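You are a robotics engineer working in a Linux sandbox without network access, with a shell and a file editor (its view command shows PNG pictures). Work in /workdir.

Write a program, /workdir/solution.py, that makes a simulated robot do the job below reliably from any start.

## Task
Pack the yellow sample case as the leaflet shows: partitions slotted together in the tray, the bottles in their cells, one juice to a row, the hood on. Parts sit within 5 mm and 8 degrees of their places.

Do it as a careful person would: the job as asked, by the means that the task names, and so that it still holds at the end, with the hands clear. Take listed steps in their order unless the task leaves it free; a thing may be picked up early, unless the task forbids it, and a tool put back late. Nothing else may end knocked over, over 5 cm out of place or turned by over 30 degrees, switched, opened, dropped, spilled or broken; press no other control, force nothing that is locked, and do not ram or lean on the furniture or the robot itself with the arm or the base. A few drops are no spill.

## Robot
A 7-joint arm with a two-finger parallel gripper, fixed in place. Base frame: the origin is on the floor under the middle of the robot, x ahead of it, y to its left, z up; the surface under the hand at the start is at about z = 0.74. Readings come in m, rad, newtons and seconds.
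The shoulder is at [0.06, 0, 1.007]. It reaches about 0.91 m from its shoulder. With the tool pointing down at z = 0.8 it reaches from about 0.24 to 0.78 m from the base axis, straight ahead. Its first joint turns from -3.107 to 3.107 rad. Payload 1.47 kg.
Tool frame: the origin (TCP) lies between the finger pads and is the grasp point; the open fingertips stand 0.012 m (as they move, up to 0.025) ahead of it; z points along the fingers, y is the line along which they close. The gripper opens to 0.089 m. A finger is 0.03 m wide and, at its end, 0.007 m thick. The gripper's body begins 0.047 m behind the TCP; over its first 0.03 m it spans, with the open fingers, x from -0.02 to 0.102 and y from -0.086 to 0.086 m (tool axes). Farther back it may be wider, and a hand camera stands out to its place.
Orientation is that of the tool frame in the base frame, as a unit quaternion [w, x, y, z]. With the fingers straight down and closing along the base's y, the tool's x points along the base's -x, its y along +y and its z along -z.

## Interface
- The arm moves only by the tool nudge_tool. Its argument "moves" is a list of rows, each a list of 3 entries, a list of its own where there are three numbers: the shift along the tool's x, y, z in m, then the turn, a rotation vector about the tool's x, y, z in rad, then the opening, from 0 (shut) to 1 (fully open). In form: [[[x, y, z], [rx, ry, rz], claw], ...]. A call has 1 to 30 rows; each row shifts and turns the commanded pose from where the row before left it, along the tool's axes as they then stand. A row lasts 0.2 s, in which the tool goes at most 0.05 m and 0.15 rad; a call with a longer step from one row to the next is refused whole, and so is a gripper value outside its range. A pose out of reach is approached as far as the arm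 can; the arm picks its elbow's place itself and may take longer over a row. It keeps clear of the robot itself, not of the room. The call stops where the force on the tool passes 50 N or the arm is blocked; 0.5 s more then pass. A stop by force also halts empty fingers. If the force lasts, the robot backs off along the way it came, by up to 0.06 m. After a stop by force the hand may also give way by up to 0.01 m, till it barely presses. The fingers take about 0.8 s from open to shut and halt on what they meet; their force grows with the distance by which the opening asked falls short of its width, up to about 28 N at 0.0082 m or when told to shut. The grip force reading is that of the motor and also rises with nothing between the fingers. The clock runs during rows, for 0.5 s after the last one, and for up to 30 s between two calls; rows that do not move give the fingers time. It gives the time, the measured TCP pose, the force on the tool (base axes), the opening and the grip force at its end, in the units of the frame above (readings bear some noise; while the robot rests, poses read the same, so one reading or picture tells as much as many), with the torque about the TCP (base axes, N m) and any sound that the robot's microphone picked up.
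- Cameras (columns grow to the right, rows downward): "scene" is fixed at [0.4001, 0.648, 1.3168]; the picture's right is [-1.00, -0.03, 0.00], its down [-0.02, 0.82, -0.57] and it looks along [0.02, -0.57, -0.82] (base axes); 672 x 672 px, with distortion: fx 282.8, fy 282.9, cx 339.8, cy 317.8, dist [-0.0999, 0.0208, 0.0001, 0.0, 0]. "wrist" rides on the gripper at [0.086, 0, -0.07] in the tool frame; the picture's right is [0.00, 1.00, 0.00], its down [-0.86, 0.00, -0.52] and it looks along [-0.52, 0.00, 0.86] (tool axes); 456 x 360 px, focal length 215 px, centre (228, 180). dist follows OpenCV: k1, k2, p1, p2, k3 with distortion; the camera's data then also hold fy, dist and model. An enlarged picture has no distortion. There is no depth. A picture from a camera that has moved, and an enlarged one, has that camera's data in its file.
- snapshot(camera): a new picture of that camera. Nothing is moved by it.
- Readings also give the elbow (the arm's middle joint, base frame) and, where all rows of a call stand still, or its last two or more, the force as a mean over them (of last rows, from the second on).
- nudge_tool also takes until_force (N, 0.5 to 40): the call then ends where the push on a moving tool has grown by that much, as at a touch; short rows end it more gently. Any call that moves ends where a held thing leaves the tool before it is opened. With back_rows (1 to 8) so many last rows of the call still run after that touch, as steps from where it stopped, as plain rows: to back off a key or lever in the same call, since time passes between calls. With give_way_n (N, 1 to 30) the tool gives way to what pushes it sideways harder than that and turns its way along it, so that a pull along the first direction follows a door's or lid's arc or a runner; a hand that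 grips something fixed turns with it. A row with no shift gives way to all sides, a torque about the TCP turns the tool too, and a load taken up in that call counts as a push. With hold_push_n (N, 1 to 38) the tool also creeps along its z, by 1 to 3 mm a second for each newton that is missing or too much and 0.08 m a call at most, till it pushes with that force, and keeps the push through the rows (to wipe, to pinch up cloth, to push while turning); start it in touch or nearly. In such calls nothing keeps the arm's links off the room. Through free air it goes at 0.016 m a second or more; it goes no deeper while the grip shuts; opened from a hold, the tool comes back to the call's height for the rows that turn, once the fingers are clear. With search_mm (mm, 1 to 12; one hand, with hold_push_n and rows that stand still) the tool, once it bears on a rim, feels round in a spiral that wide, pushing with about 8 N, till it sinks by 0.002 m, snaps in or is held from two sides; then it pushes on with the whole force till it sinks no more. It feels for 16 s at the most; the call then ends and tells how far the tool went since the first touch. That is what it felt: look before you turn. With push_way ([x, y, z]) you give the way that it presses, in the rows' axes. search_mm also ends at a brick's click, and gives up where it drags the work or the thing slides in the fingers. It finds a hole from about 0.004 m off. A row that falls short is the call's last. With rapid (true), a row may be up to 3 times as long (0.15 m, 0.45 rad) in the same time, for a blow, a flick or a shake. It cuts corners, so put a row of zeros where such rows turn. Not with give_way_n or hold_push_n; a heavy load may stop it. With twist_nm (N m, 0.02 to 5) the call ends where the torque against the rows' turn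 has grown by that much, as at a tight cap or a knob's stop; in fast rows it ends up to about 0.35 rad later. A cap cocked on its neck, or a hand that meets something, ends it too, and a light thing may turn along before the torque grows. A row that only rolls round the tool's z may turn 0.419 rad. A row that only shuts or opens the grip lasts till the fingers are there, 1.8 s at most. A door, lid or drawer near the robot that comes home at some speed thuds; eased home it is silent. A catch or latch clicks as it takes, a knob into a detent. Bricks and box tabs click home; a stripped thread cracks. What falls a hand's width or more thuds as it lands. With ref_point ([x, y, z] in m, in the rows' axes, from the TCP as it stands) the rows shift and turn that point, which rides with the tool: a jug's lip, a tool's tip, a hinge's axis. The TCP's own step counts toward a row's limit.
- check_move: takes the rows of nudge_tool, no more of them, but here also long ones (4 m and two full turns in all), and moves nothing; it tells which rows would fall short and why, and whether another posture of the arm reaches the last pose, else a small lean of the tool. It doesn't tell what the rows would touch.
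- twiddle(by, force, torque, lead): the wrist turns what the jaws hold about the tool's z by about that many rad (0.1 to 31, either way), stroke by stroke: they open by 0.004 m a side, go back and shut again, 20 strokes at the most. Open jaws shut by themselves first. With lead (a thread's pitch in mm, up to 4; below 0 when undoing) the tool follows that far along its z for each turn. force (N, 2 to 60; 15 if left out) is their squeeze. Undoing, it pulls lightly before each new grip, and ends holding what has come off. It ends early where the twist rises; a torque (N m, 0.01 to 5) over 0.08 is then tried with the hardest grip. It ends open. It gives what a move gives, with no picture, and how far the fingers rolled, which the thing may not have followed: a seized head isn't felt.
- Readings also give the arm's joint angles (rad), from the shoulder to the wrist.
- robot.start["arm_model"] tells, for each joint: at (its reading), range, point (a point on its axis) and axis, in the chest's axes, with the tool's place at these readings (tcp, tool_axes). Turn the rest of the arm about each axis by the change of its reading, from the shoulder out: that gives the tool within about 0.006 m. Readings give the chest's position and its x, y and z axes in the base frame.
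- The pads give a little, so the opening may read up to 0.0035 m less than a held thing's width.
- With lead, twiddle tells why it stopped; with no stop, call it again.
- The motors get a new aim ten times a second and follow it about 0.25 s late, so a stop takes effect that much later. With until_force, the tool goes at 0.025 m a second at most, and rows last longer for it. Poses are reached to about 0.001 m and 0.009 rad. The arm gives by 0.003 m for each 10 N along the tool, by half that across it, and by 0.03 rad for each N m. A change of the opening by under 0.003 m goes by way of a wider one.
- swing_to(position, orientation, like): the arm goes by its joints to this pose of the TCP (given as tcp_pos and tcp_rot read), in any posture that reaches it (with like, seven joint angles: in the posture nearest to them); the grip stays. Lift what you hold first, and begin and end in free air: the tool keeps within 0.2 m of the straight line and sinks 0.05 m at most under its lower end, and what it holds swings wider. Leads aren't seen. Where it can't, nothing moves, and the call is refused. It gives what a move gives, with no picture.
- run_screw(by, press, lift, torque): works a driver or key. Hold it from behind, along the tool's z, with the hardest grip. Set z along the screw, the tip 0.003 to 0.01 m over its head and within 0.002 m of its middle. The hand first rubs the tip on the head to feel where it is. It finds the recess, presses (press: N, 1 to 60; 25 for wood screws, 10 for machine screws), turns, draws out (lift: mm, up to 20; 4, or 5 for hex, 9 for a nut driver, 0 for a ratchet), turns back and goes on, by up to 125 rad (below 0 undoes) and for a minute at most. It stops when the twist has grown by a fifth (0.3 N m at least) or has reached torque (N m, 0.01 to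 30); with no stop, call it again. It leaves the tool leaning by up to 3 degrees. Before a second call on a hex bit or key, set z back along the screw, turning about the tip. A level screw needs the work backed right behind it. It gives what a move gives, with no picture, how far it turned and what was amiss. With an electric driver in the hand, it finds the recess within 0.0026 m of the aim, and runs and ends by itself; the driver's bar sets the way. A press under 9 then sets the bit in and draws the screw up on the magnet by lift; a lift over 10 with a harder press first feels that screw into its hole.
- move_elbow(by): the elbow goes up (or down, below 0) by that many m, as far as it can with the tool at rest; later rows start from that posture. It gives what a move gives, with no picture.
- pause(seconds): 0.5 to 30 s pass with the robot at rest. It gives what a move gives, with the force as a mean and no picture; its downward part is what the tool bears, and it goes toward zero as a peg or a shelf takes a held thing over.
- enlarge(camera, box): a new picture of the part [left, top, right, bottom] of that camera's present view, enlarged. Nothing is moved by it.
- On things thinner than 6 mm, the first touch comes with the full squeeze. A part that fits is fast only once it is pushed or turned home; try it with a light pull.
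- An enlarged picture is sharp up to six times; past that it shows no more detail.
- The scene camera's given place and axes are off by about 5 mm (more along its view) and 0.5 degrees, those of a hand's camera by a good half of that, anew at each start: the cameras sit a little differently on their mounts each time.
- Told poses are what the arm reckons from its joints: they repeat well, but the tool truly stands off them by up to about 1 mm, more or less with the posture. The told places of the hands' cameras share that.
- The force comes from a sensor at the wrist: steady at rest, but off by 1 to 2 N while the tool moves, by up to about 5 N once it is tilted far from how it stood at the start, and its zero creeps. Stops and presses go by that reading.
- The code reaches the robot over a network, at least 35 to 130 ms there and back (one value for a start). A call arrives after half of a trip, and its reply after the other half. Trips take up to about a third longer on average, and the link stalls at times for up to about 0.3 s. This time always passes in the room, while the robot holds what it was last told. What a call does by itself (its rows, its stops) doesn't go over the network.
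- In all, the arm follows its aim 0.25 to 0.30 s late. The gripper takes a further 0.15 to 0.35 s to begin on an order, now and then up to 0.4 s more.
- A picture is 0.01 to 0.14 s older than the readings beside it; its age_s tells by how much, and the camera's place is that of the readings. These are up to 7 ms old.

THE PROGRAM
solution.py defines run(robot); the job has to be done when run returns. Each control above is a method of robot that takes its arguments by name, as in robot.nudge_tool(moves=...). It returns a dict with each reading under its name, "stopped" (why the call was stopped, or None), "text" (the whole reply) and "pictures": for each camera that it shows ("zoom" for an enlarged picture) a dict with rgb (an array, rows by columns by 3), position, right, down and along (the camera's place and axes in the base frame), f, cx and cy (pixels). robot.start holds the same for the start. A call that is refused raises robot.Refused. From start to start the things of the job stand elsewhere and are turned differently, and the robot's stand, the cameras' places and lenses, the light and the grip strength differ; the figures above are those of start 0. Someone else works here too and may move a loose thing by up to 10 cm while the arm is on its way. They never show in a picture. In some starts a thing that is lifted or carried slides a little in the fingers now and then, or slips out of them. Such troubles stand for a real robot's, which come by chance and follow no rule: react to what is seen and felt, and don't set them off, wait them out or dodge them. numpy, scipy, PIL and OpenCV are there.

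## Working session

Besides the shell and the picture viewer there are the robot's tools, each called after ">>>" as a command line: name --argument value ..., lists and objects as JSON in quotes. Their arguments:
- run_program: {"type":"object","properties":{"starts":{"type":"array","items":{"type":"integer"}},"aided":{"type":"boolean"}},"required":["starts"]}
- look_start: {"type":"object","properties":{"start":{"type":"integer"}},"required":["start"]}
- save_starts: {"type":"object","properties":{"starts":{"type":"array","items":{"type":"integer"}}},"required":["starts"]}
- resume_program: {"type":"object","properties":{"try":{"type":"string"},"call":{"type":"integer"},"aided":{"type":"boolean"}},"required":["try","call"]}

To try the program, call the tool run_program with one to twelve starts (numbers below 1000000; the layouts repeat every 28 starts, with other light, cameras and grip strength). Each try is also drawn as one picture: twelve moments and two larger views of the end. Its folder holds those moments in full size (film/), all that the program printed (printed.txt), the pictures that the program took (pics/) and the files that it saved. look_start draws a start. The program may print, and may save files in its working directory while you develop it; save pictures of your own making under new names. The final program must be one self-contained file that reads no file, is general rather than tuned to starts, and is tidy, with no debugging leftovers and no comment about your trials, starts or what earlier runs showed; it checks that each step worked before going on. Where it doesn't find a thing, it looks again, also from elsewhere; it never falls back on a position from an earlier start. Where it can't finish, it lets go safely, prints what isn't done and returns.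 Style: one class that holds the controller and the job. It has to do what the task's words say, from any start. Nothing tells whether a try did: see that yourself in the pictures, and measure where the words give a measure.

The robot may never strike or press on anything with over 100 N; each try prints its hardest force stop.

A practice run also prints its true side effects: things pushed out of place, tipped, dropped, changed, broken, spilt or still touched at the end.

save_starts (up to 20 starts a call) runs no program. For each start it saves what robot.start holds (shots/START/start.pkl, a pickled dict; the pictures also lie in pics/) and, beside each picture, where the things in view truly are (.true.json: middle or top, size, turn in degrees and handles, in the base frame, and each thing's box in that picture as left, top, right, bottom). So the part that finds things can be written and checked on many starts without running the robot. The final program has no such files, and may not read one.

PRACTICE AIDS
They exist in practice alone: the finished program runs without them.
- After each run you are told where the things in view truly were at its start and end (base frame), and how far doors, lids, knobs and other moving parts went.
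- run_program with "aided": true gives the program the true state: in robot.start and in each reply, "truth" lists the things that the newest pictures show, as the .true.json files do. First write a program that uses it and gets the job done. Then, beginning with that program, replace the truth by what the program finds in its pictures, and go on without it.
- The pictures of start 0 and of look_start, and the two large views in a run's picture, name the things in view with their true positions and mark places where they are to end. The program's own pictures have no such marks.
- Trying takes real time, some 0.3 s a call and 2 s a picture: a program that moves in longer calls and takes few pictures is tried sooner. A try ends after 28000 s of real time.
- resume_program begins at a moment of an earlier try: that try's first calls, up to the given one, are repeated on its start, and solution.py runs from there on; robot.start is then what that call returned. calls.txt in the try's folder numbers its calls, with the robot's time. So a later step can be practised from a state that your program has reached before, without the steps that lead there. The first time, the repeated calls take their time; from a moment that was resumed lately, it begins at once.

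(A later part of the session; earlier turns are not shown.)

```bash
cd /workdir && cat src/b_helpers.py src/c_arm.py
```

```text
def ray_hits(solids, eye, points, shrink=0.0):
    """Whether the stretch from the eye to each point passes through one of the solids."""
    hit = np.zeros(len(points), bool)
    for body in solids:
        outside = body.planes[:, :3] @ eye + body.planes[:, 3] + shrink
        rate = (points - eye) @ body.planes[:, :3].T + 1e-12
        at = -outside / rate
        hit |= np.where(rate < 0, at, 0).max(1, initial=0) < np.where(rate > 0, at, 1).min(1, initial=1)
    return hit


def gap_to(solids, points):
    """How far the nearest of the points is from the solids, at least; below 0 inside."""
    return min((points @ s.planes[:, :3].T + s.planes[:, 3]).max(1).min() for s in solids)


def outline(model, eye):
    """The model's edges, with the lines along which its round flanks turn away from the eye."""
    edges = [model.edges]
    for z0, r0, z1, r1 in model.flanks:
        cosine = (r0 + (r1 - r0) * (eye[2] - z0) / (z1 - z0)) / max(norm(eye[:2]), 1e-6)
        if abs(cosine) < 0.95:
            for a in np.arctan2(eye[1], eye[0]) + np.arccos(cosine) * np.array([1, -1]):
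                edges.append([[(r * np.cos(a), r * np.sin(a), z) for z, r in ((z0, r0), (z1, r1))]])
    return np.concatenate(edges)


def pixels(view, points):
    """Where points in the camera's frame show in the picture."""
    return view.f * points[..., :2] / np.maximum(points[..., 2:], 1e-3) + view.centre


def sample(image, at):
    at = np.ascontiguousarray(at, np.float32)
    return cv2.remap(image, at, None, cv2.INTER_LINEAR, borderMode=cv2.BORDER_CONSTANT)


def shadow(view, model, T, margin=1):
    """The pixels that a model covers at a pose."""
    mask = np.zeros(view.rgb.shape[:2], np.uint8)
    for body in model.solids:
        corners = pixels(view, apply(inv(view.camera) @ T, body.corners))
        cv2.fillConvexPoly(mask, cv2.convexHull(np.clip(corners, -2e4, 2e4).round().astype(np.int32)), 1)
    return cv2.dilate(mask, np.ones((2 * margin + 1,) * 2)) > 0


def colour_classes(rgb):
    """How surely each pixel of a white-balanced picture is of each colour of the job, from 0 to 1."""
    hue, sat, value = cv2.split(cv2.cvtColor(rgb / 255, cv2.COLOR_RGB2HSV))

    def over(x, edge, width):
        return np.clip((x - edge) / width + 0.5, 0, 1)

    lit = over(value, 0.09, 0.06)
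    warm = over(hue, 8, 6) * over(-hue, -37, 3)
    return {'yellow': lit * over(hue, 36.5, 3) * over(-hue, -62, 6) * over(sat, 0.42, 0.1),
            'green': lit * over(hue, 68, 10) * over(-hue, -150, 10) * over(sat, 0.28, 0.1),
            'orange': lit * warm * np.maximum(over(-hue, -26.5, 3) * over(sat, 0.45, 0.1), over(sat, 0.76, 0.1)),
            'brown': lit * warm * over(hue, 25.5, 3) * over(sat, 0.31, 0.08) * over(-sat, -0.82, 0.1)}


def climb(score, guesses, spread, random, brood, rounds=4):
    """Random search: keep the best guesses and try ever closer round them. Gives the best and its score."""
    for _ in range(rounds):
        best = guesses[np.argsort(-score(guesses))[:30]]
        spread = spread * 0.45
        guesses = np.vstack([best, best[random.integers(len(best), size=brood)]
                             + spread * random.normal(size=(brood, len(spread)))])
    scores = score(guesses)
    return guesses[scores.argmax()], scores.max()


def best_of(rated):
    """The best of some pairs of a score and a pose."""
    return max(rated, key=lambda pair: pair[0])


def freedom(x=0.0, y=0.0, z=0.0, rx=0.0, ry=0.0, rz=0.0):
    """How uncertain a pose is along and about its axes; given in mm and degrees."""
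    return np.r_[np.array([x, y, z]) * MM, np.array([rx, ry, rz]) * DEG]


def hand(place, yaw, lean=0.0):
    """A downward tool pose with the camera on the side `yaw`; the fingers point out that way by `lean`."""
    return pose(place, (0, 0, yaw)) @ pose(turn=(np.pi, 0, 0)) @ pose(turn=(0, lean, 0))


def hold(pad, lean, width, depth=12, cost=0.0, yaw=0):
    """A way to grip: the tool's pose in the part's frame, with the pads bearing at `pad`; given in mm and degrees."""
    T = hand(np.array(pad) * MM, yaw * DEG, lean * DEG) @ pose((0, 0, -depth * MM))
    return Rec(T=T, width=width * MM, cost=cost)


def edge_hold(x, side):
    """A lying partition between the very fingertips, by its top and bottom edge."""
    T = pose((x * MM, 0, 40 * MM), (side * np.pi / 2, 0, 0)) @ pose((0, 0, -fingertips(0.088)))
    return Rec(T=T, width=80 * MM, cost=abs(x) / 200)


def press(place, turn, rolled):
    """The tool's pose with its fingertips on top of a lying part; given in mm and degrees."""
    return pose(np.array(place) * MM, np.array(turn) * DEG) @ pose((0, 0, -fingertips(PRESSING)), (0, 0, rolled * DEG))


def turned_about(point, turn):
    """A turn about a point; given in mm and degrees."""
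    point = np.array(point) * MM
    return pose(point, np.array(turn) * DEG) @ pose(-point)


@contextmanager
def supposed(part, T):
    """Plan as if a part were at another pose."""
    before, part.T = part.T, T
    try:
        yield
    finally:
        part.T = before


def upright(T):
    return pose(T[:3, 3], (0, 0, heading(T)))


def bearing(place):
    return np.arctan2(place[1] - SHOULDER[1], place[0] - SHOULDER[0])


def wrist_of(T):
    """Where the wrist is for a tool pose, from the shoulder."""
    return T[:3, 3] - 0.247 * T[:3, 2] - SHOULDER


def stretch(T):
    """How far upper arm and forearm have to span for a tool pose; they can span 0.649."""
    wrist = wrist_of(T)
    along = wrist @ T[:3, 2]
    return np.hypot(norm(wrist - along * T[:3, 2]) - 0.076, along)


def polar(T):
    """A tool pose as radius, bearing, height, slant to the left and inward, and roll: 0 with the camera outside."""
    turn = bearing(T[:3, 3])
    R = pose(turn=(0, 0, -turn)) @ T @ pose(turn=(np.pi, 0, 0))
    slant = np.cross(UP, R[:3, 2]) / np.sinc(tilt(R) / np.pi)
    return np.r_[norm(T[:2, 3] - SHOULDER[:2]), turn, T[2, 3], slant[:2], heading(pose(turn=-slant) @ R)]


def from_polar(radius, turn, height, left=0.0, inward=0.0, rolled=0.0):
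    return (pose(SHOULDER * [1, 1, 0], (0, 0, turn)) @ pose((radius, 0, height), (left, inward, 0))
            @ hand((0, 0, 0), rolled))


def roll(T):
    return polar(T)[5]


def between(A, B, step):
    """Poses on the straight way from A to B, close enough to each other for one row."""
    shift, turn = B[:3, 3] - A[:3, 3], turn_of(B @ inv(A))
    count = int(max(norm(shift) / step, norm(turn) / min(0.12, 6 * step + 0.03)) + 0.999) or 1
    return [pose(A[:3, 3] + t * shift, t * turn) @ pose(-A[:3, 3]) @ A for t in np.arange(1, count + 1) / count]


class CasePacker:
    """Controller and job. A step that goes wrong raises RuntimeError; the job then looks afresh and goes on."""

    MOUNT = pose((0.0862, 0, -0.0704), (0, -31.1 * DEG, 0)) @ pose(turn=(0, 0, np.pi / 2))  # camera on the tool
    PAD = 12 * MM  # from the tool's origin to where the pads bear
    CARRY = 1.01  # tool height at which a held part passes over everything of the job
    ARC = (-0.4, 1.6)  # the bearings from the shoulder between which the table is searched
    SQUEEZE = 1.2 * MM  # by how much the fingers shut past the edges of a lying partition
    SKIM = 1.8 * MM  # how far the fingertips back off from the table before that
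    PATIENCE = 14  # how many steps may go wrong before the job is given up
    SPAN = 0.641  # the most that the arm is asked to stretch
    FAST, GENTLE, CREEP = 0.035, 0.012, 0.0015  # way per row: in free air, among things, into a fit

    def __init__(self, robot):
        self.robot = robot
        self.random = np.random.default_rng(0)
        self.mount = self.MOUNT.copy()
        self.gain = np.ones(3, np.float32)
        self.table_tone = None
        self.table = np.eye(4)  # on its front edge, with x across the table
        self.leaflet = Rec(shape=LEAFLET, T=None)
        self.overview = []
        self.mishaps = 0  # in a row
        self.claw = 1.0
        self.held = self.grip = self.grip_width = self.empty_width = None
        self.take_readings(robot.start)

        def part(name, model, tint, **more):
            return Rec(**{'name': name, 'shape': model, 'tint': tint, 'colour': tint, 'marks': model.skin, 'T': None,
                          'measured': False, 'packed': False, 'racked': False, 'rests': [], 'makeshifts': [],
                          'edge_holds': [], 'presses': [], 'tips': [], **more})

        def card(name, model, slot, pads, seat, gates):
            end = model.skin[:, 0].max() / MM - 14
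            rim = [(x * end, 0, z) for x, z in product((-1, 0, 1), (14, 40, 66)) if (x, z) != (0, 40)]
            return part(name, model, 'brown', racked=True, slot=pose((0, slot * MM, 6 * MM)), seat=seat, gates=gates,
                        holds=[hold((x, 0, 64), lean, 3, cost=abs(x - pads[0]) / 100)
                               for x in pads for lean in range(-16, 17, 2)],
                        makeshifts=[hold(pad, lean, 3) for pad in rim for lean in range(0, 360, 20)],
                        edge_holds=[edge_hold(x, side) for x in np.linspace(-end, end, 5) for side in (1, -1)],
                        presses=[press((x * end, 1.5, 40), (90, 0, 0), rolled)
                                 for x in (0, -0.6, 0.6) for rolled in range(0, 360, 90)],
                        tips=[Rec(angle=angle, axis=0, play=0.13 * np.sin(angle * DEG)) for angle in (12, 25)],
                        flips=[turned_about((0, 0, 40), (0, angle, 0)) for angle in (0, 90, 180, 270)],
                        free=freedom(4, 0.6, 4, 0.3, 3, 0.3))

        def bottle(name, colour, x, y):
            return part(name, BOTTLE, 'any', colour=colour, marks=LABEL_AND_CAP, rests=[np.eye(4), LYING],
                        seat=pose((x * MM, y * MM, 3 * MM)), gates=(0.080, 0.047),
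                        holds=[hold((0, 0, 103), lean, 28) for lean in range(-15, 46, 3)],
                        makeshifts=[hold((0, 0, z), lean, 42, 16, abs(z - 56) / 150)
                                    for z in (25, 56) for lean in range(-180, 180, 15)],
                        presses=[press((17, 0, z), (0, -90, 0), rolled) for z in (45, 20, 58) for rolled in (0, 180)],
                        flips=[turned_about((0, 0, 56), (0, angle, 0)) for angle in (0, 180)],
                        free=freedom(3, 0.7, 4, 1.5, 3))

        # tint: the colour along its edges; colour: the one by which it is searched, which shows at its marks;
        # rests: how it may be on the table; seat: its pose in the tray; gates: heights over the seat at which its
        # foot passes a rim; holds: grips with which it can go in; makeshifts, edge_holds: other grips;
        # presses: where to drag it by when it lies; free: how it can slide in the fingers.
        self.tray = part('tray', TRAY, 'yellow')
        self.holder = part('holder', HOLDER, 'brown', home=None)
        self.cards = [card('long partition', LONG, 48, (4, -18, 45), pose((0, 0, 3 * MM)), (0.047,))] + [
            card(f'short partition {n}', SHORT, slot, (-24, 24), pose((x * MM, 0, 3 * MM), (0, 0, np.pi / 2)),
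                 (0.080, 0.047)) for n, slot, x in ((1, 0, 23.5), (2, -48, -23.5))]
        self.bottles = [bottle(f'{juice} bottle {n}', colour, 47.6 * (n - 2), y) for juice, colour, y
                        in (('orange', 'orange', 24.25), ('apple', 'green', -24.25)) for n in (1, 2, 3)]
        self.hood = part(
            'hood', HOOD, 'yellow', rests=[np.eye(4), TOPPLED], seat=pose((0, 0, 18.5 * MM)), gates=(0.065, 0.0315),
            holds=[hold((0, 0, z), lean, 6, cost=(z - 118) / 20) for z in (118, 123) for lean in range(-16, 17, 2)],
            makeshifts=[hold((0, 0, 121), lean, 6) for lean in range(-60, 61, 15)]
            + [hold((x, y, 12), lean, 3, yaw=90) for x, y in product((-82, 82), (-15, 0, 15))
               for lean in range(120, 241, 10)],
            tips=[Rec(angle=angle, axis=123, play=0.03 * np.sin(angle * DEG)) for angle in (20, 28)],
            flips=[turned_about((0, 0, 51), (angle, 0, 0)) for angle in (0, 90, 180, 270)],
            free=freedom(3, 0.6, 4, 0.5, 3, 0.5))
        self.steps = self.cards + self.bottles + [self.hood]

    def known(self):
        """The things whose places are known; what is held or packed goes with the hand or the tray."""
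        for part in self.steps:
            if part.packed and self.tray.T is not None:
                part.T = self.tray.T @ part.seat
        return [p for p in [self.tray, self.holder] + self.steps if p.T is not None]

    # ---------------------------------------------------------------- moving

    def take_readings(self, reply):
        w, x, y, z = reply['tcp_rot']
        self.tool = pose(reply['tcp_pos'], Rotation.from_quat([x, y, z, w]).as_rotvec())
        self.width = max(reply['grip_width'], 0.0)
        self.force = np.array(reply['ft_force'])
        if self.held:
            self.held.T = self.tool @ self.grip

    def rows(self, path):
        steps = [inv(A) @ B for A, B in zip([self.tool] + path, path)]
        return [[D[:3, 3].round(6).tolist(), turn_of(D).round(6).tolist(), self.claw] for D in steps]

    def send(self, path, **limits):
        """One call to the arm. Tells whether it ran to its end."""
        reply = self.robot.nudge_tool(moves=self.rows(path), **limits)
        self.take_readings(reply)
        if self.held and (self.width < self.empty_width or 'left the tool' in (reply['stopped'] or '')):
            part, self.held = self.held, None
            part.T = None
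            self.set_opening(self.width + 0.02)
            raise RuntimeError(f'the {part.name} slipped out of the fingers')
        return not reply['stopped']

    def follow(self, path, **limits):
        """Take the tool through the poses. Tells whether it got through without being stopped."""
        path = [P for A, B in zip([self.tool] + path, path) for P in between(A, B, 0.04)]
        for first in range(0, len(path), 30):
            chunk = path[first:first + 30]
            if not self.send(chunk, **limits):
                return False
            miss = inv(self.tool) @ chunk[-1]
            if norm(miss[:3, 3]) > 8 * MM or norm(turn_of(miss)) > 0.03:
                raise RuntimeError('the arm fell short of a pose')
        return True

    def in_reach(self, T):
        """The pose, slanted outward about the held part's foot if the arm can't reach it as it is."""
        pivot = (T @ self.grip if self.held else T)[:3, 3]
        nudge = pose(pivot, 0.004 * unit(np.cross(pivot - SHOULDER, UP))) @ pose(-pivot)
        for _ in range(250):
            if stretch(T) <= self.SPAN:
                break
            T = nudge @ T
        return T

    def feel(self, T, step, force):
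        """Go straight toward a pose until the push grows by that force. Tells whether the tool got there."""
        return self.follow([self.in_reach(P) for P in between(self.tool, T, step)], until_force=force)

    def line(self, T, step=FAST):
        if not self.follow([self.in_reach(P) for P in between(self.tool, T, step)]):
            raise RuntimeError('the arm met something on its way')

    def rise(self):
        """Get up over everything; empty fingers first draw back from what they were round."""
        if not self.held and self.tool[2, 3] < TABLE + 0.16:
            self.line(self.tool @ pose((0, 0, -0.05)), self.GENTLE)
        if self.tool[2, 3] < self.CARRY - 0.01:
            self.line(raised(self.tool, self.CARRY - self.tool[2, 3]), self.GENTLE if self.held else self.FAST)

    def route(self, T):
        """The way round the robot to over a pose; it draws in to pass before the leaflet."""
        start, end = polar(self.tool), polar(T)
        corners = np.array([start, start, end, end])
        corners[1:, 2] = np.maximum(corners[1:, 2], self.CARRY)
        if abs(end[1] - start[1]) > 0.2:
            corners[1:3, 0] = np.minimum(corners[1:3, 0], 0.58)
        path = []
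        for a, b in zip(corners, corners[1:]):
            d = b - a
            count = int(max(norm(d[:3] * [1, a[0], 1]) / self.FAST, (abs(d[5] + d[1]) + norm(d[3:5])) / 0.11) + 0.99)
            path += [self.in_reach(from_polar(*(a + d * (k + 1) / count))) for k in range(count)]
        return path

    def travel(self, T):
        self.rise()
        if not self.follow(self.route(T)):
            raise RuntimeError('the arm met something on its way')

    def joints_allow(self, T):
        """Whether the joints and the robot's own body let the tool get to a pose; in doubt only if it is slanted."""
        if slant(T) < 25 * DEG:
            return True
        path = self.route(T @ pose((0, 0, -0.06)))[::-4][::-1] + [T @ pose((0, 0, -0.06)), T]
        return 'every row is in reach' in self.robot.check_move(moves=self.rows(path))['text']

    def straighten_arm(self):
        """Bring the arm into its plain posture, high up and with the elbow on top."""
        self.rise()
        radius, turn, _, *angles = polar(self.tool)
        with suppress(RuntimeError):
            self.line(from_polar(min(radius, 0.45), turn, 1.12, *angles))
        T = from_polar(0.42, turn, 1.13)
        x, y, z, w = Rotation.from_matrix(T[:3, :3]).as_quat().tolist()
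        with suppress(self.robot.Refused):
            self.take_readings(self.robot.swing_to(position=T[:3, 3].tolist(), orientation=[w, x, y, z],
                                                   like=[turn, -0.2, 0, 1.8, 0, 1.55, 0]))

    def go(self, T):
        """Get to a pose: straight if it is near, else over the top of everything."""
        D = inv(self.tool) @ T
        if norm(T[:2, 3] - self.tool[:2, 3]) > 0.07 or norm(turn_of(D)) > 0.3:
            self.travel(T)
        self.line(T)

    def rest(self):
        """Let the arm settle. Gives the upward force on the tool."""
        self.send([self.tool] * 2)
        return self.force[2]

    def set_opening(self, width):
        self.claw = float(np.clip(width / 0.089, 0, 1))
        self.send([self.tool])

    def grasp(self, part, grip, width):
        """Shut the fingers on a part that will then sit at `grip` in the tool's frame."""
        edgewise = width > 0.05  # card buckles unless it is held lightly
        self.set_opening(width - self.SQUEEZE if edgewise else 0)
        self.rest()
        self.empty_width = width - 0.6 * self.SQUEEZE if edgewise else 0.45 * width
        if not self.empty_width + 0.4 * MM < self.width < width + 3 * MM:
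            self.set_opening(self.width + 0.025)
            raise RuntimeError(f'the fingers missed the {part.name}')
        self.held, self.grip, self.grip_width = part, grip, width
        part.T = self.tool @ grip

    def release(self, play=0.010):
        self.held = None
        self.set_opening(self.width + play)
```

```bash
cd /workdir && cat src/d_eyes.py
```

```text
    # ---------------------------------------------------------------- seeing

    def snap(self, points=None):
        """A picture from the hand's camera, enlarged round the points if some are given."""
        if points is None:
            return self.view_of(self.robot.snapshot(camera='wrist')['pictures']['wrist'])
        lens = self.robot.start['pictures']['wrist']
        size = np.array(lens['rgb'].shape[1::-1], float)
        at = pixels(Rec(f=lens['f'], centre=[lens['cx'], lens['cy']]), apply(inv(self.tool @ self.mount), points))
        low, high = at.min(0).clip(0, size), at.max(0).clip(0, size)
        half = size / 2 * np.clip(((high - low + 36) / size).max(), 1 / 5, 1)
        middle = ((low + high) / 2).clip(half, size - half)
        window = np.r_[middle - half, middle + half].round().tolist()
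        return self.view_of(self.robot.enlarge(camera='wrist', box=window)['pictures']['zoom'])

    def view_of(self, picture):
        """A picture with the tool's pose and what is needed to measure in it."""
        view = Rec(rgb=picture['rgb'].astype(np.float32), f=picture['f'], tool=self.tool.copy(),
                   centre=np.array([picture['cx'], picture['cy']]) - 0.5, hand=hand_shape(self.width))
        view.camera = view.tool @ self.mount
        view.in_sight = ~shadow(view, view.hand, view.tool)
        if self.held:
            view.in_sight &= ~shadow(view, self.held.shape, self.held.T, margin=20)
        self.develop(view)
        return view

    def develop(self, view):
        balanced = cv2.GaussianBlur(view.rgb * self.gain, (0, 0), 0.7)
        view.classes = colour_classes(balanced)
        view.classes['any'] = sum(view.classes.values()).clip(0, 1)
        view.unclaimed = {tint: image.copy() for tint, image in view.classes.items()}
        red, green, blue = cv2.split(balanced)
        view.tones = cv2.merge([(red + green + blue) / 3, red - green, 0.7 * (green - blue)])

    def balance(self, views):
        """Take the colour cast from the grey table, the darker part of all that has little colour."""
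        rgb = np.vstack([view.rgb[view.in_sight] for view in views])
        rough = rgb / np.median(rgb / (rgb.mean(1, keepdims=True) + 1), axis=0)
        grey = rgb[rough.min(1) > 0.7 * rough.max(1)]
        grey = np.median(grey[grey.sum(1) <= np.percentile(grey.sum(1), 40)], axis=0)
        self.gain = (grey.mean() / grey).astype(np.float32)
        self.table_tone = grey.mean()
        for view in views:
            self.develop(view)

    def edge_points(self, part, view):
        """Points on the part's edges that the camera can see, in the part's frame; with the edge's direction
        and a weight by which long edges don't drown the short ones."""
        to_camera = inv(view.camera) @ part.T
        eye = inv(to_camera)[:3, 3]
        edges = outline(part.shape, eye)
        along = edges[:, 1] - edges[:, 0]
        seen_length = norm(np.diff(pixels(view, apply(to_camera, edges)), axis=1)[:, 0], axis=1)
        counts = np.where(seen_length > 2, np.clip(seen_length / 6, 1, 150), 0).astype(int)
        which = np.repeat(np.arange(len(edges)), counts)
        share = np.concatenate([(np.arange(n) + 1) / (n + 1) for n in counts])
        points = edges[which, 0] + along[which] * share[:, None]
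        at = pixels(view, apply(to_camera, points))
        keep = ((at > 4) & (at < np.array(view.rgb.shape[1::-1]) - 5)).all(1)
        for aside in (-4 * MM, 4 * MM):  # an edge that is only just in sight may as well be hidden
            keep[keep] = ~ray_hits(part.shape.solids, eye + aside * to_camera[0, :3], points[keep], shrink=0.4 * MM)
        for model, T in [(view.hand, view.tool)] + [(p.shape, p.T) for p in self.known() if p is not part]:
            into = inv(T) @ part.T
            keep[keep] = ~ray_hits(model.solids, apply(into, eye), apply(into, points[keep]))
        which = which[keep]
        return points[keep], unit(along[which]), np.minimum(2, (np.bincount(which)[which] / 5) ** -0.7)

    def edge_profiles(self, part, view, frame, spread, reach):
        """For each edge point: how much 101 places across it look like that edge, the step between them,
        how far the point moves across with each freedom of the part and of the camera, and its weight."""
        points, along, weight = self.edge_points(part, view)
        if not len(points):
            return np.zeros((0, 101)), np.zeros(0), np.zeros((0, 12)), np.zeros(0)
        to_camera, to_frame = inv(view.camera) @ part.T, inv(frame) @ view.camera
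        X = apply(to_camera, points)
        across = np.cross(X, along @ to_camera[:3, :3].T)
        across /= norm(across[:, :2], axis=1, keepdims=True)
        normal = across @ to_frame[:3, :3].T
        moves = np.hstack([normal, np.cross(apply(to_frame, X), normal), -across, -np.cross(X, across)]) * spread

        pixel = X[:, 2] / view.f
        step = np.maximum(np.maximum(reach * norm(moves, axis=1), 2 * MM) / 50, 0.4 * pixel)
        offsets = np.arange(-55, 56) * (step / pixel)[:, None]
        at = pixels(view, X)[:, None] + offsets[..., None] * across[:, None, :2]
        within = sample(np.ones(view.rgb.shape[:2], np.float32), at) > 0.99
        contrast = 5 * norm(gaussian_filter1d(sample(view.tones, at), 2, axis=1, order=1), axis=2)
        contrast = contrast[:, 5:-5] * (within[:, :-10] & within[:, 10:])

        # The part's own colour has to lie on the side where the model has its body.
        colour = sample(view.classes[part.tint], at)
        for side, own in ((-1, colour[:, :-10]), (1, colour[:, 10:])):
            beside = X + side * np.maximum(5 * step, 0.4 * MM)[:, None] * across * [1, 1, 0]
            body = ray_hits(part.shape.solids, inv(to_camera)[:3, 3], apply(inv(to_camera), 5 * beside))
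            doubt = np.where(body[:, None], 0.75 * (1 - own), 0.4 * own)
            contrast *= (1 - doubt) / (1 + body[:, None] * doubt ** 3 * contrast / 12)
        return contrast, step, moves, weight

    def fit(self, part, views, free, frame=None, mount_free=freedom()):
        """Move the part's model onto its edges in the views, within its freedom about `frame` (its own by
        default), and the camera's mount within its own. Gives the share of the edges that were found."""
        frame = part.T.copy() if frame is None else frame
        T0, mount0 = part.T.copy(), self.mount.copy()
        spread = np.r_[free, mount_free]
        x, support = np.zeros(12), 0.0
        for reach, near in ((3.2, None), (1.0, None), (0, 0.7 * MM), (0, 0.45 * MM), (0, 0.35 * MM)):
            contrast, step, moves, weight = (np.concatenate(a) for a in zip(
                *(self.edge_profiles(part, view, frame, spread, reach) for view in views)))
            if len(step) < 12:
                return 0.0
            if near is None:
                x = self.search_edges(contrast, moves / step[:, None], weight, x, (spread > 0) * reach / 3)
            else:
                x, support = self.snap_to_edges(contrast, step, moves, weight, x, np.maximum(near, 4 * step))
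            d = x * spread
            part.T = frame @ pose(d[:3], d[3:6]) @ inv(frame) @ T0
            self.mount = mount0 @ pose(d[6:9], d[9:])
            for view in views:
                view.camera = view.tool @ self.mount
        return support

    def fit_in_hand(self, part, views):
        """Measure how the held part sits in the fingers, in which it may have slid down."""
        fits, before = [], part.T
        for free in (part.free, freedom(3, 1.5, 3, 5, 6, 1)):
            for slid in (0, 0.007, 0.014, 0.021):
                part.T = raised(before, -slid)
                fits.append((self.fit(part, views, free, self.tool @ pose((0, 0, self.PAD))) - 2 * slid, part.T))
            support, part.T = best_of(fits)
            if support > 0.6:
                break
        return support

    def search_edges(self, contrast, moves, weight, x, spread):
        rows = self.random.permutation(len(moves))[:600]
        merit = np.pad(contrast[rows] / (contrast[rows] + 15), ((0, 0), (1, 1))) * weight[rows, None]

        def score(guesses):
            at = np.clip(51.5 + (guesses - x) @ moves[rows].T, 0, 102).astype(int)
            return merit[np.arange(len(rows)), at].sum(1) - 0.3 * (guesses ** 2).sum(1)

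        guesses = x + 1.2 * spread * self.random.normal(size=(4000, 12)) * self.random.uniform(0.2, 1.2, (4000, 1))
        return climb(score, np.vstack([x, guesses]), spread, self.random, 1500)[0]

    @staticmethod
    def snap_to_edges(contrast, step, moves, weight, x, near):
        """Robust least squares on the nearest clear edge of each profile."""
        peaks = (contrast[:, 1:-1] > contrast[:, :-2]) & (contrast[:, 1:-1] >= contrast[:, 2:])
        merit = peaks * contrast[:, 1:-1] * np.exp(-0.5 * (np.arange(-49, 50) * (step / near)[:, None]) ** 2)
        rows, best = np.arange(len(step)), merit.argmax(1) + 1
        before, peak, after = (contrast[rows, best + k] for k in (-1, 0, 1))
        found = (best - 50 + 0.5 * (before - after) / np.minimum(before - 2 * peak + after, -1e-6)) * step
        trust = peak ** 2 / (peak ** 2 + 12 ** 2) * (merit.max(1) > 0.5)
        d = np.zeros(12)
        for _ in range(8):
            pull = weight * trust / (0.25 * near ** 2 + 2 * (found - moves @ d) ** 2)
            d = np.linalg.solve(moves.T * pull @ moves + np.eye(12), moves.T @ (pull * found) - x)
        fits = (trust > 0.15) & (abs(found - moves @ d) < np.maximum(near, 0.7 * MM))
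        return x + d, np.average(fits, weights=weight)

    @staticmethod
    def claim(parts, views):
        """Mark the pixels that these parts account for, so that the search for others passes them by."""
        for part, view in product([part for part in parts if part.T is not None], views):
            covered = shadow(view, part.shape, part.T)
            for tint, image in view.unclaimed.items():
                image[covered] *= 0.1 if part.tint in (tint, 'any') else 0.6

    def colour_score(self, points, tint, views, strict=True):
        """A function that rates poses (place and turn, one to a row) by how well the points then show that colour."""
        points = points[self.random.permutation(len(points))[:130]]
        images = []
        for view in views:
            bright = view.tones[..., 0] > 1.6 * self.table_tone
            merit = view.unclaimed[tint] - strict * (1 - view.classes['any']) * np.where(bright, 0.6, 1.5)
            images.append(np.float32(np.dstack([merit * view.in_sight, view.in_sight])))

        def score(guesses):
            turns = Rotation.from_rotvec(guesses[:, 3:]).as_matrix()
            world = np.float32(points @ turns.transpose(0, 2, 1) + guesses[:, None, :3])
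            total = sum(sample(image, pixels(view, cv2.transform(world, inv(view.camera)[:3])))
                        for view, image in zip(views, images))
            sunk = np.maximum(TABLE - world[..., 2].min(1), 0)
            return (total[..., 0] / np.maximum(total[..., 1], 2)).mean(1) - strict * 20 * sunk

        return score

    def table_grid(self, step, nearest, farthest):
        """Points between the table's front edge and the leaflet, and between two distances from the robot."""
        grid = apply(self.table, np.array(list(product(np.arange(0, 0.8, step), np.arange(-0.9, 0.9, step), [0]))))
        if self.leaflet.T is not None:
            x, y, _ = apply(inv(self.leaflet.T), grid).T
            grid = grid[(x < 0) | (abs(y) > 0.21)]
        radius, turn = norm(grid[:, :2] - SHOULDER[:2], axis=1), bearing(grid.T)
        return grid[(radius > nearest) & (radius < farthest) & (turn > self.ARC[0] - 0.4) & (turn < self.ARC[1] + 0.4)]

    def seek(self, points, tint, views, last=None):
        """The place and heading on the table at which the points best fall on that colour in all views.
        In doubt, a thing is taken to be where it was last measured."""
        grid = np.pad(self.table_grid(0.012, 0.21, 0.95), ((0, 0), (0, 3)))
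        core = self.random.permutation(points)[:20] * [0.4, 0.4, 1]
        seeds = grid[np.argsort(-self.colour_score(core, tint, views)(grid))[:250]]
        guesses = np.repeat(seeds, 12, axis=0) + self.random.normal(size=(3000, 6)) * freedom(6, 6, rz=230)
        score = self.colour_score(points, tint, views)
        best, merit = climb(score, guesses, freedom(20, 20, rz=35), self.random, 400)
        if last is not None:
            guesses = np.r_[last[:2, 3], TABLE, 0, 0, heading(last)][None]
            near, near_merit = climb(score, guesses, freedom(6, 6, rz=6), self.random, 100)
            if near_merit > merit - 0.15:
                return last if score(guesses) > near_merit - 0.05 else pose(near[:3], near[3:]), max(merit, 0.15)
        return pose(best[:3], best[3:]), merit

    def seek_in_space(self, part, views, place, tried=()):
        """A pose near a place, turned any way but as the tried ones, in which the part best falls on its colour;
        with its merit."""
        places = place + self.random.normal(size=(6000, 3)) * 0.025
        turns = Rotation.from_quat(self.random.normal(size=(6000, 4))).as_rotvec()
        skin = part.shape.skin - part.shape.middle
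        marks = self.colour_score(part.marks - part.shape.middle, part.colour, views)
        if part.tint == 'brown':  # a plain sheet is told by the colour ending round it
            rim = np.array([(x, 0, z) for x, z in product(np.linspace(-1, 1, 13), repeat=2) if 1 in (abs(x), abs(z))])
            sign, bounds = -1, self.colour_score(rim * (skin.max(0) + 0.008), part.tint, views, strict=False)
        else:
            sign, bounds = 1, self.colour_score(skin, part.tint, views)

        def score(guesses):
            axes = Rotation.from_rotvec(guesses[:, 3:]).apply(UP)
            return marks(guesses) + sign * bounds(guesses) - sum(abs(axes @ T[:3, 2]) > 0.94 for T in tried)

        best = climb(score, np.hstack([places, turns]), freedom(25, 25, 25, 35, 35, 35), self.random, 1200, 5)[0]
        return pose(best[:3], best[3:]) @ pose(-part.shape.middle), marks(best[None])[0]

    def densest(self, tint, views):
        """The place over the table round which all views show the most of a colour."""
        grid = np.vstack([self.table_grid(0.008, 0.21, 0.9) + height * UP for height in np.arange(0.002, 0.13, 0.012)])
        merit = self.colour_score(np.zeros((1, 3)), tint, views)
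        merit = np.concatenate([merit(np.pad(some, ((0, 0), (0, 3)))) for some in np.array_split(grid, 20)])
        best = grid[np.argsort(-merit)[:60]]
        near = norm(best[:, None] - best, axis=2) < 0.05
        return best[near[near.sum(1).argmax()]].mean(0)

    def ground_at(self, points):
        """In how many pictures of the overview each point lies before something pale, and before the dark table."""
        seen = sum(sample(view.ground, pixels(view, apply(inv(view.camera), points))) for view in self.overview)
        return seen[..., 0], seen[..., 1]

    def on_table(self, points):
        """Whether the table top, and nothing pale, lies beneath all of these points."""
        pale, dark = self.ground_at((points * [1, 1, 0] + TABLE * UP)[None])
        return (pale <= 0.3 * dark + 0.3).all() and apply(inv(self.table), points)[:, 0].min() > 0

    def seek_contrast(self, pale_points, dark_points, guesses, spread):
        """The pose on the table, near one of the guesses (x, y, heading), at which the points look pale and dark."""
        points = np.vstack([pale_points, dark_points])
        signs = np.r_[np.ones(len(pale_points)), -np.ones(len(dark_points))]

        def score(guesses):
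            turns = Rotation.from_rotvec(guesses[:, 2:] * UP).as_matrix()
            pale, dark = self.ground_at(points @ turns.transpose(0, 2, 1) + (guesses * [1, 1, 0] + TABLE * UP)[:, None])
            return (signs * (pale - dark) / np.maximum(pale + dark, 1)).mean(1)

        (x, y, turn), _ = climb(score, np.array(guesses), np.array(spread), self.random, 300, 5)
        return pose((x, y, TABLE), (0, 0, turn))

    def find_table(self):
        """Find the table's front edge, where the pale floor ends and the dark top begins."""
        top = np.array(list(product((0.003, 0.012), np.linspace(-0.6, 0.6, 40), [0])))
        guesses = [(far * np.cos(turn), far * np.sin(turn), turn)
                   for far, turn in product(np.arange(0.15, 0.55, 0.01), np.arange(-1, 1.8, 0.03))]
        self.table = self.seek_contrast(-top, top, guesses, (0.01, 0.01, 0.03))

    def find_leaflet(self):
        """Find the leaflet by its pale border against the table."""

        def border(inset):
            foot = [(0.45 * inset if inset > 0 else inset, y, 0.89 * max(inset, 0)) for y in np.linspace(-0.2, 0.2, 20)]
            return foot + [(0.134 * t, y * (0.21 - inset), 0.265 * t) for t in np.linspace(0.03, 0.6, 8) for y in (1, -1)]

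        self.leaflet.T = None
        guesses = [(x, y, bearing((x, y)) + turn) for x, y, _ in self.table_grid(0.03, 0.5, 0.85)
                   for turn in np.arange(-0.6, 0.61, 0.12)]
        self.leaflet.T = self.seek_contrast(border(0.004) + border(0.025), border(-0.004) + border(-0.025), guesses,
                                            (0.03, 0.03, 0.12))

    # ---------------------------------------------------------------- finding the things

    def sweep(self):
        """Pictures straight down from an arc over the table, never twice from the same places."""
        ends = sorted(self.ARC, key=lambda end: abs(end - bearing(self.tool[:3, 3])))
        views = []
        for turn in np.linspace(*ends, 6) + self.random.uniform(-0.1, 0.1):
            self.travel(from_polar(0.5, turn, 1.15, inward=-0.47))
            self.rest()
            views.append(self.snap())
        return views

    def survey(self):
        """Take an overview of the table and find everything on it."""
        self.straighten_arm()
        if not self.held:
            self.set_opening(0.089)
        self.overview = self.sweep()
        self.balance(self.overview)
        for view in self.overview:
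            bare = view.in_sight & (view.classes['any'] < 0.3)
            bright = view.tones[..., 0] > 1.6 * self.table_tone
            view.ground = np.float32(np.dstack([bare & bright, bare & ~bright]))
        self.find_table()
        self.find_leaflet()
        self.find_things(self.overview)

    def find_things(self, views):
        """The big things come first, so that the small ones are not taken for bits of them."""
        if self.held is not self.hood:
            self.find_loose(self.hood, views)
        self.find_standing(self.tray, TRAY.skin, views)
        cards = [apply(card.slot, card.shape.skin) for card in self.racked()]
        self.find_standing(self.holder, np.vstack([HOLDER.skin] + cards), views)
        self.fill_rack()
        self.claim([p for p in self.known() if p.packed or p.racked], views)
        for part in reversed(self.cards + self.bottles):  # the next bottle to go in is the least plain one
            if not (part.packed or part.racked or part is self.held):
                self.find_loose(part, views)

    def find_standing(self, part, points, views):
        """Find the tray or the holder, and keep track of which end is which."""
        T, merit = self.seek(points, part.colour, views, part.T if part.measured else None)
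        if part.T is not None and T[:2, 0] @ part.T[:2, 0] < 0:
            T = T @ pose(turn=(0, 0, np.pi))
        part.T = T if merit > 0.08 else None
        self.claim([part], views)

    def find_loose(self, part, views):
        """Find a part at rest on the table, or else leaning or lying on other things."""
        finds = []
        for rest in part.rests:
            T, merit = self.seek(apply(rest, part.marks), part.colour, views)
            finds.append((merit, T @ rest))
        if all(merit < (0.75 if part is self.hood else 0.35) for merit, _ in finds):
            T, merit = self.seek_in_space(part, views, self.densest(part.colour, views))
            finds.append((merit - 0.08, T))
        merit, T = best_of(finds)
        part.T = T if merit > 0 else None
        self.claim([part], views)

    def racked(self):
        return [card for card in self.cards if card.racked]

    def fill_rack(self):
        for card in self.racked():
            card.T = None if self.holder.T is None else self.holder.T @ card.slot

    def look_at(self, parts, T, margin=0.0):
        """An enlarged picture of the parts from a tool pose."""
        self.go(T)
        self.rest()
        points = np.vstack([apply(p.T, p.shape.skin) for p in parts])
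        return self.snap(np.vstack([points + margin * way for way in np.vstack([np.eye(3), -np.eye(3)])]))

    def look_round(self, part, stations, margin=0.0):
        """Pictures of a part from stations, each a turn of the hand and a height over the table."""
        middle = apply(part.T, part.shape.middle) * [1, 1, 0] + TABLE * UP
        return [self.look_at([part], hand(middle + height * UP, bearing(middle) + turn) @ pose((-0.02, 0, 0)), margin)
                for turn, height in stations]

    def fit_on_table(self, part, views, doubt):
        """Refine where a thing stands, given in mm how far off it may be. Tells whether it is there."""
        before = part.T
        if self.fit(part, views, freedom(doubt, doubt, rz=0.5 * doubt * (part.shape is not BOTTLE))) > 0.55:
            part.measured = True
            return True
        part.T = before
        return False

    def confirm(self, part, views, doubt):
        if not self.fit_on_table(part, views, doubt):
            part.measured = False
            raise RuntimeError(f'the {part.name} is not where it was')

    def calibrate(self):
        """Find how the camera sits on the hand from pictures of the tray from all round."""
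        if self.tray.T is None:
            raise RuntimeError('the tray was not found')
        views = self.look_round(self.tray, ((-1.4, 0.20), (0, 0.28), (0, 0.17), (1.4, 0.20)))
        for doubt in (6, 2):
            self.fit(self.tray, views, freedom(doubt, doubt, rz=doubt / 2), mount_free=freedom(3, 3, 4, 0.3, 0.3, 0.3))
        if min(self.fit(self.tray, [view], freedom(0.4, 0.4)) for view in views) < 0.6:
            self.mount = self.MOUNT.copy()
            raise RuntimeError('the pictures of the tray disagree')
        for view in self.overview:
            view.camera = view.tool @ self.mount

    @staticmethod
    def stands(part):
        return tilt(part.T) < 3 * DEG and abs(part.T[2, 3] - TABLE) < 2 * MM

    def locate(self, part):
        """Look closely at a loose part, from where the hand will take it."""
        if part.T is None or self.tray.T is None:
            raise RuntimeError(f'the {part.name} or the tray was not found')
        if part.racked or (part.tint != 'brown' and self.stands(part)):
            grip = self.best_grip(part)
            yaw = min(self.turns_of(part, part.T), key=lambda T: abs(roll(hand(T[:3, 3], heading(T)))))
            over = raised(grip.tool, 0.075) if grip else hand(part.T[:3, 3] + 0.18 * UP, heading(yaw))
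            if part.racked:
                return self.locate_in_rack(part, over)
            if self.fit_on_table(part, [self.look_at([part], over)], 7):
                return
        self.locate_stray(part)

    def locate_in_rack(self, card, over):
        things = [self.holder] + self.racked()
        views = [self.look_at(things, over @ pose((0, side, 0))) for side in (-0.028, 0.028)]
        self.confirm(self.holder, views, 6)
        if self.holder.home is None:
            self.holder.home = self.holder.T
        self.fill_rack()
        for other in sorted(self.racked(), key=lambda c: c is card):
            support = self.fit(other, views, freedom(6, 0.8, 0.3, 2.5, 0.2, 0.7))
        if support < 0.55:
            card.racked = False
            raise RuntimeError(f'the {card.name} is not in its slot')

    def locate_stray(self, part):
        """Find a part that may lie or lean in any way, and the things round it."""
        views = self.look_round(part, ((-1.6, 0.22), (0, 0.22), (1.6, 0.22)), margin=0.05)
        guess, part.T = part.T, None
        for other in self.known():
            if not other.racked and not other.packed and self.stands(other):
                self.fit_on_table(other, views, 4)
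        self.fill_rack()
        self.claim(self.known(), views)
        fits, tried = [self.fit_from(part, views, T) for T in (guess, self.tray.T @ part.seat)], []
        while len(tried) < 2 or (len(tried) < 6 and best_of(fits)[0] < 0.78):
            tried.append(self.seek_in_space(part, views, apply(guess, part.shape.middle), tried[1:])[0])
            fits.append(self.fit_from(part, views, tried[-1]))
        support, part.T = best_of(fits + [self.fit_from(part, views, best_of(fits)[1])])
        if support < max(0.65 - 0.04 * self.mishaps, 0.5):
            part.T = guess
            raise RuntimeError(f'the {part.name} is not where it seemed to be')

    def fit_from(self, part, views, T):
        """The support and the pose of the best free fit from near a pose, with any side of the part up."""
        middle, fits = part.shape.middle, []
        for flip in part.flips:
            part.T = T @ flip
            for doubt in (4, 1.5):
                free = freedom(doubt, doubt, doubt, doubt, doubt, doubt * (part.shape is not BOTTLE))
                support = self.fit(part, views, free, part.T @ pose(middle))
            fits.append((support + 0.02 * part.T[2, 2], part.T))
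        return best_of(fits)
```

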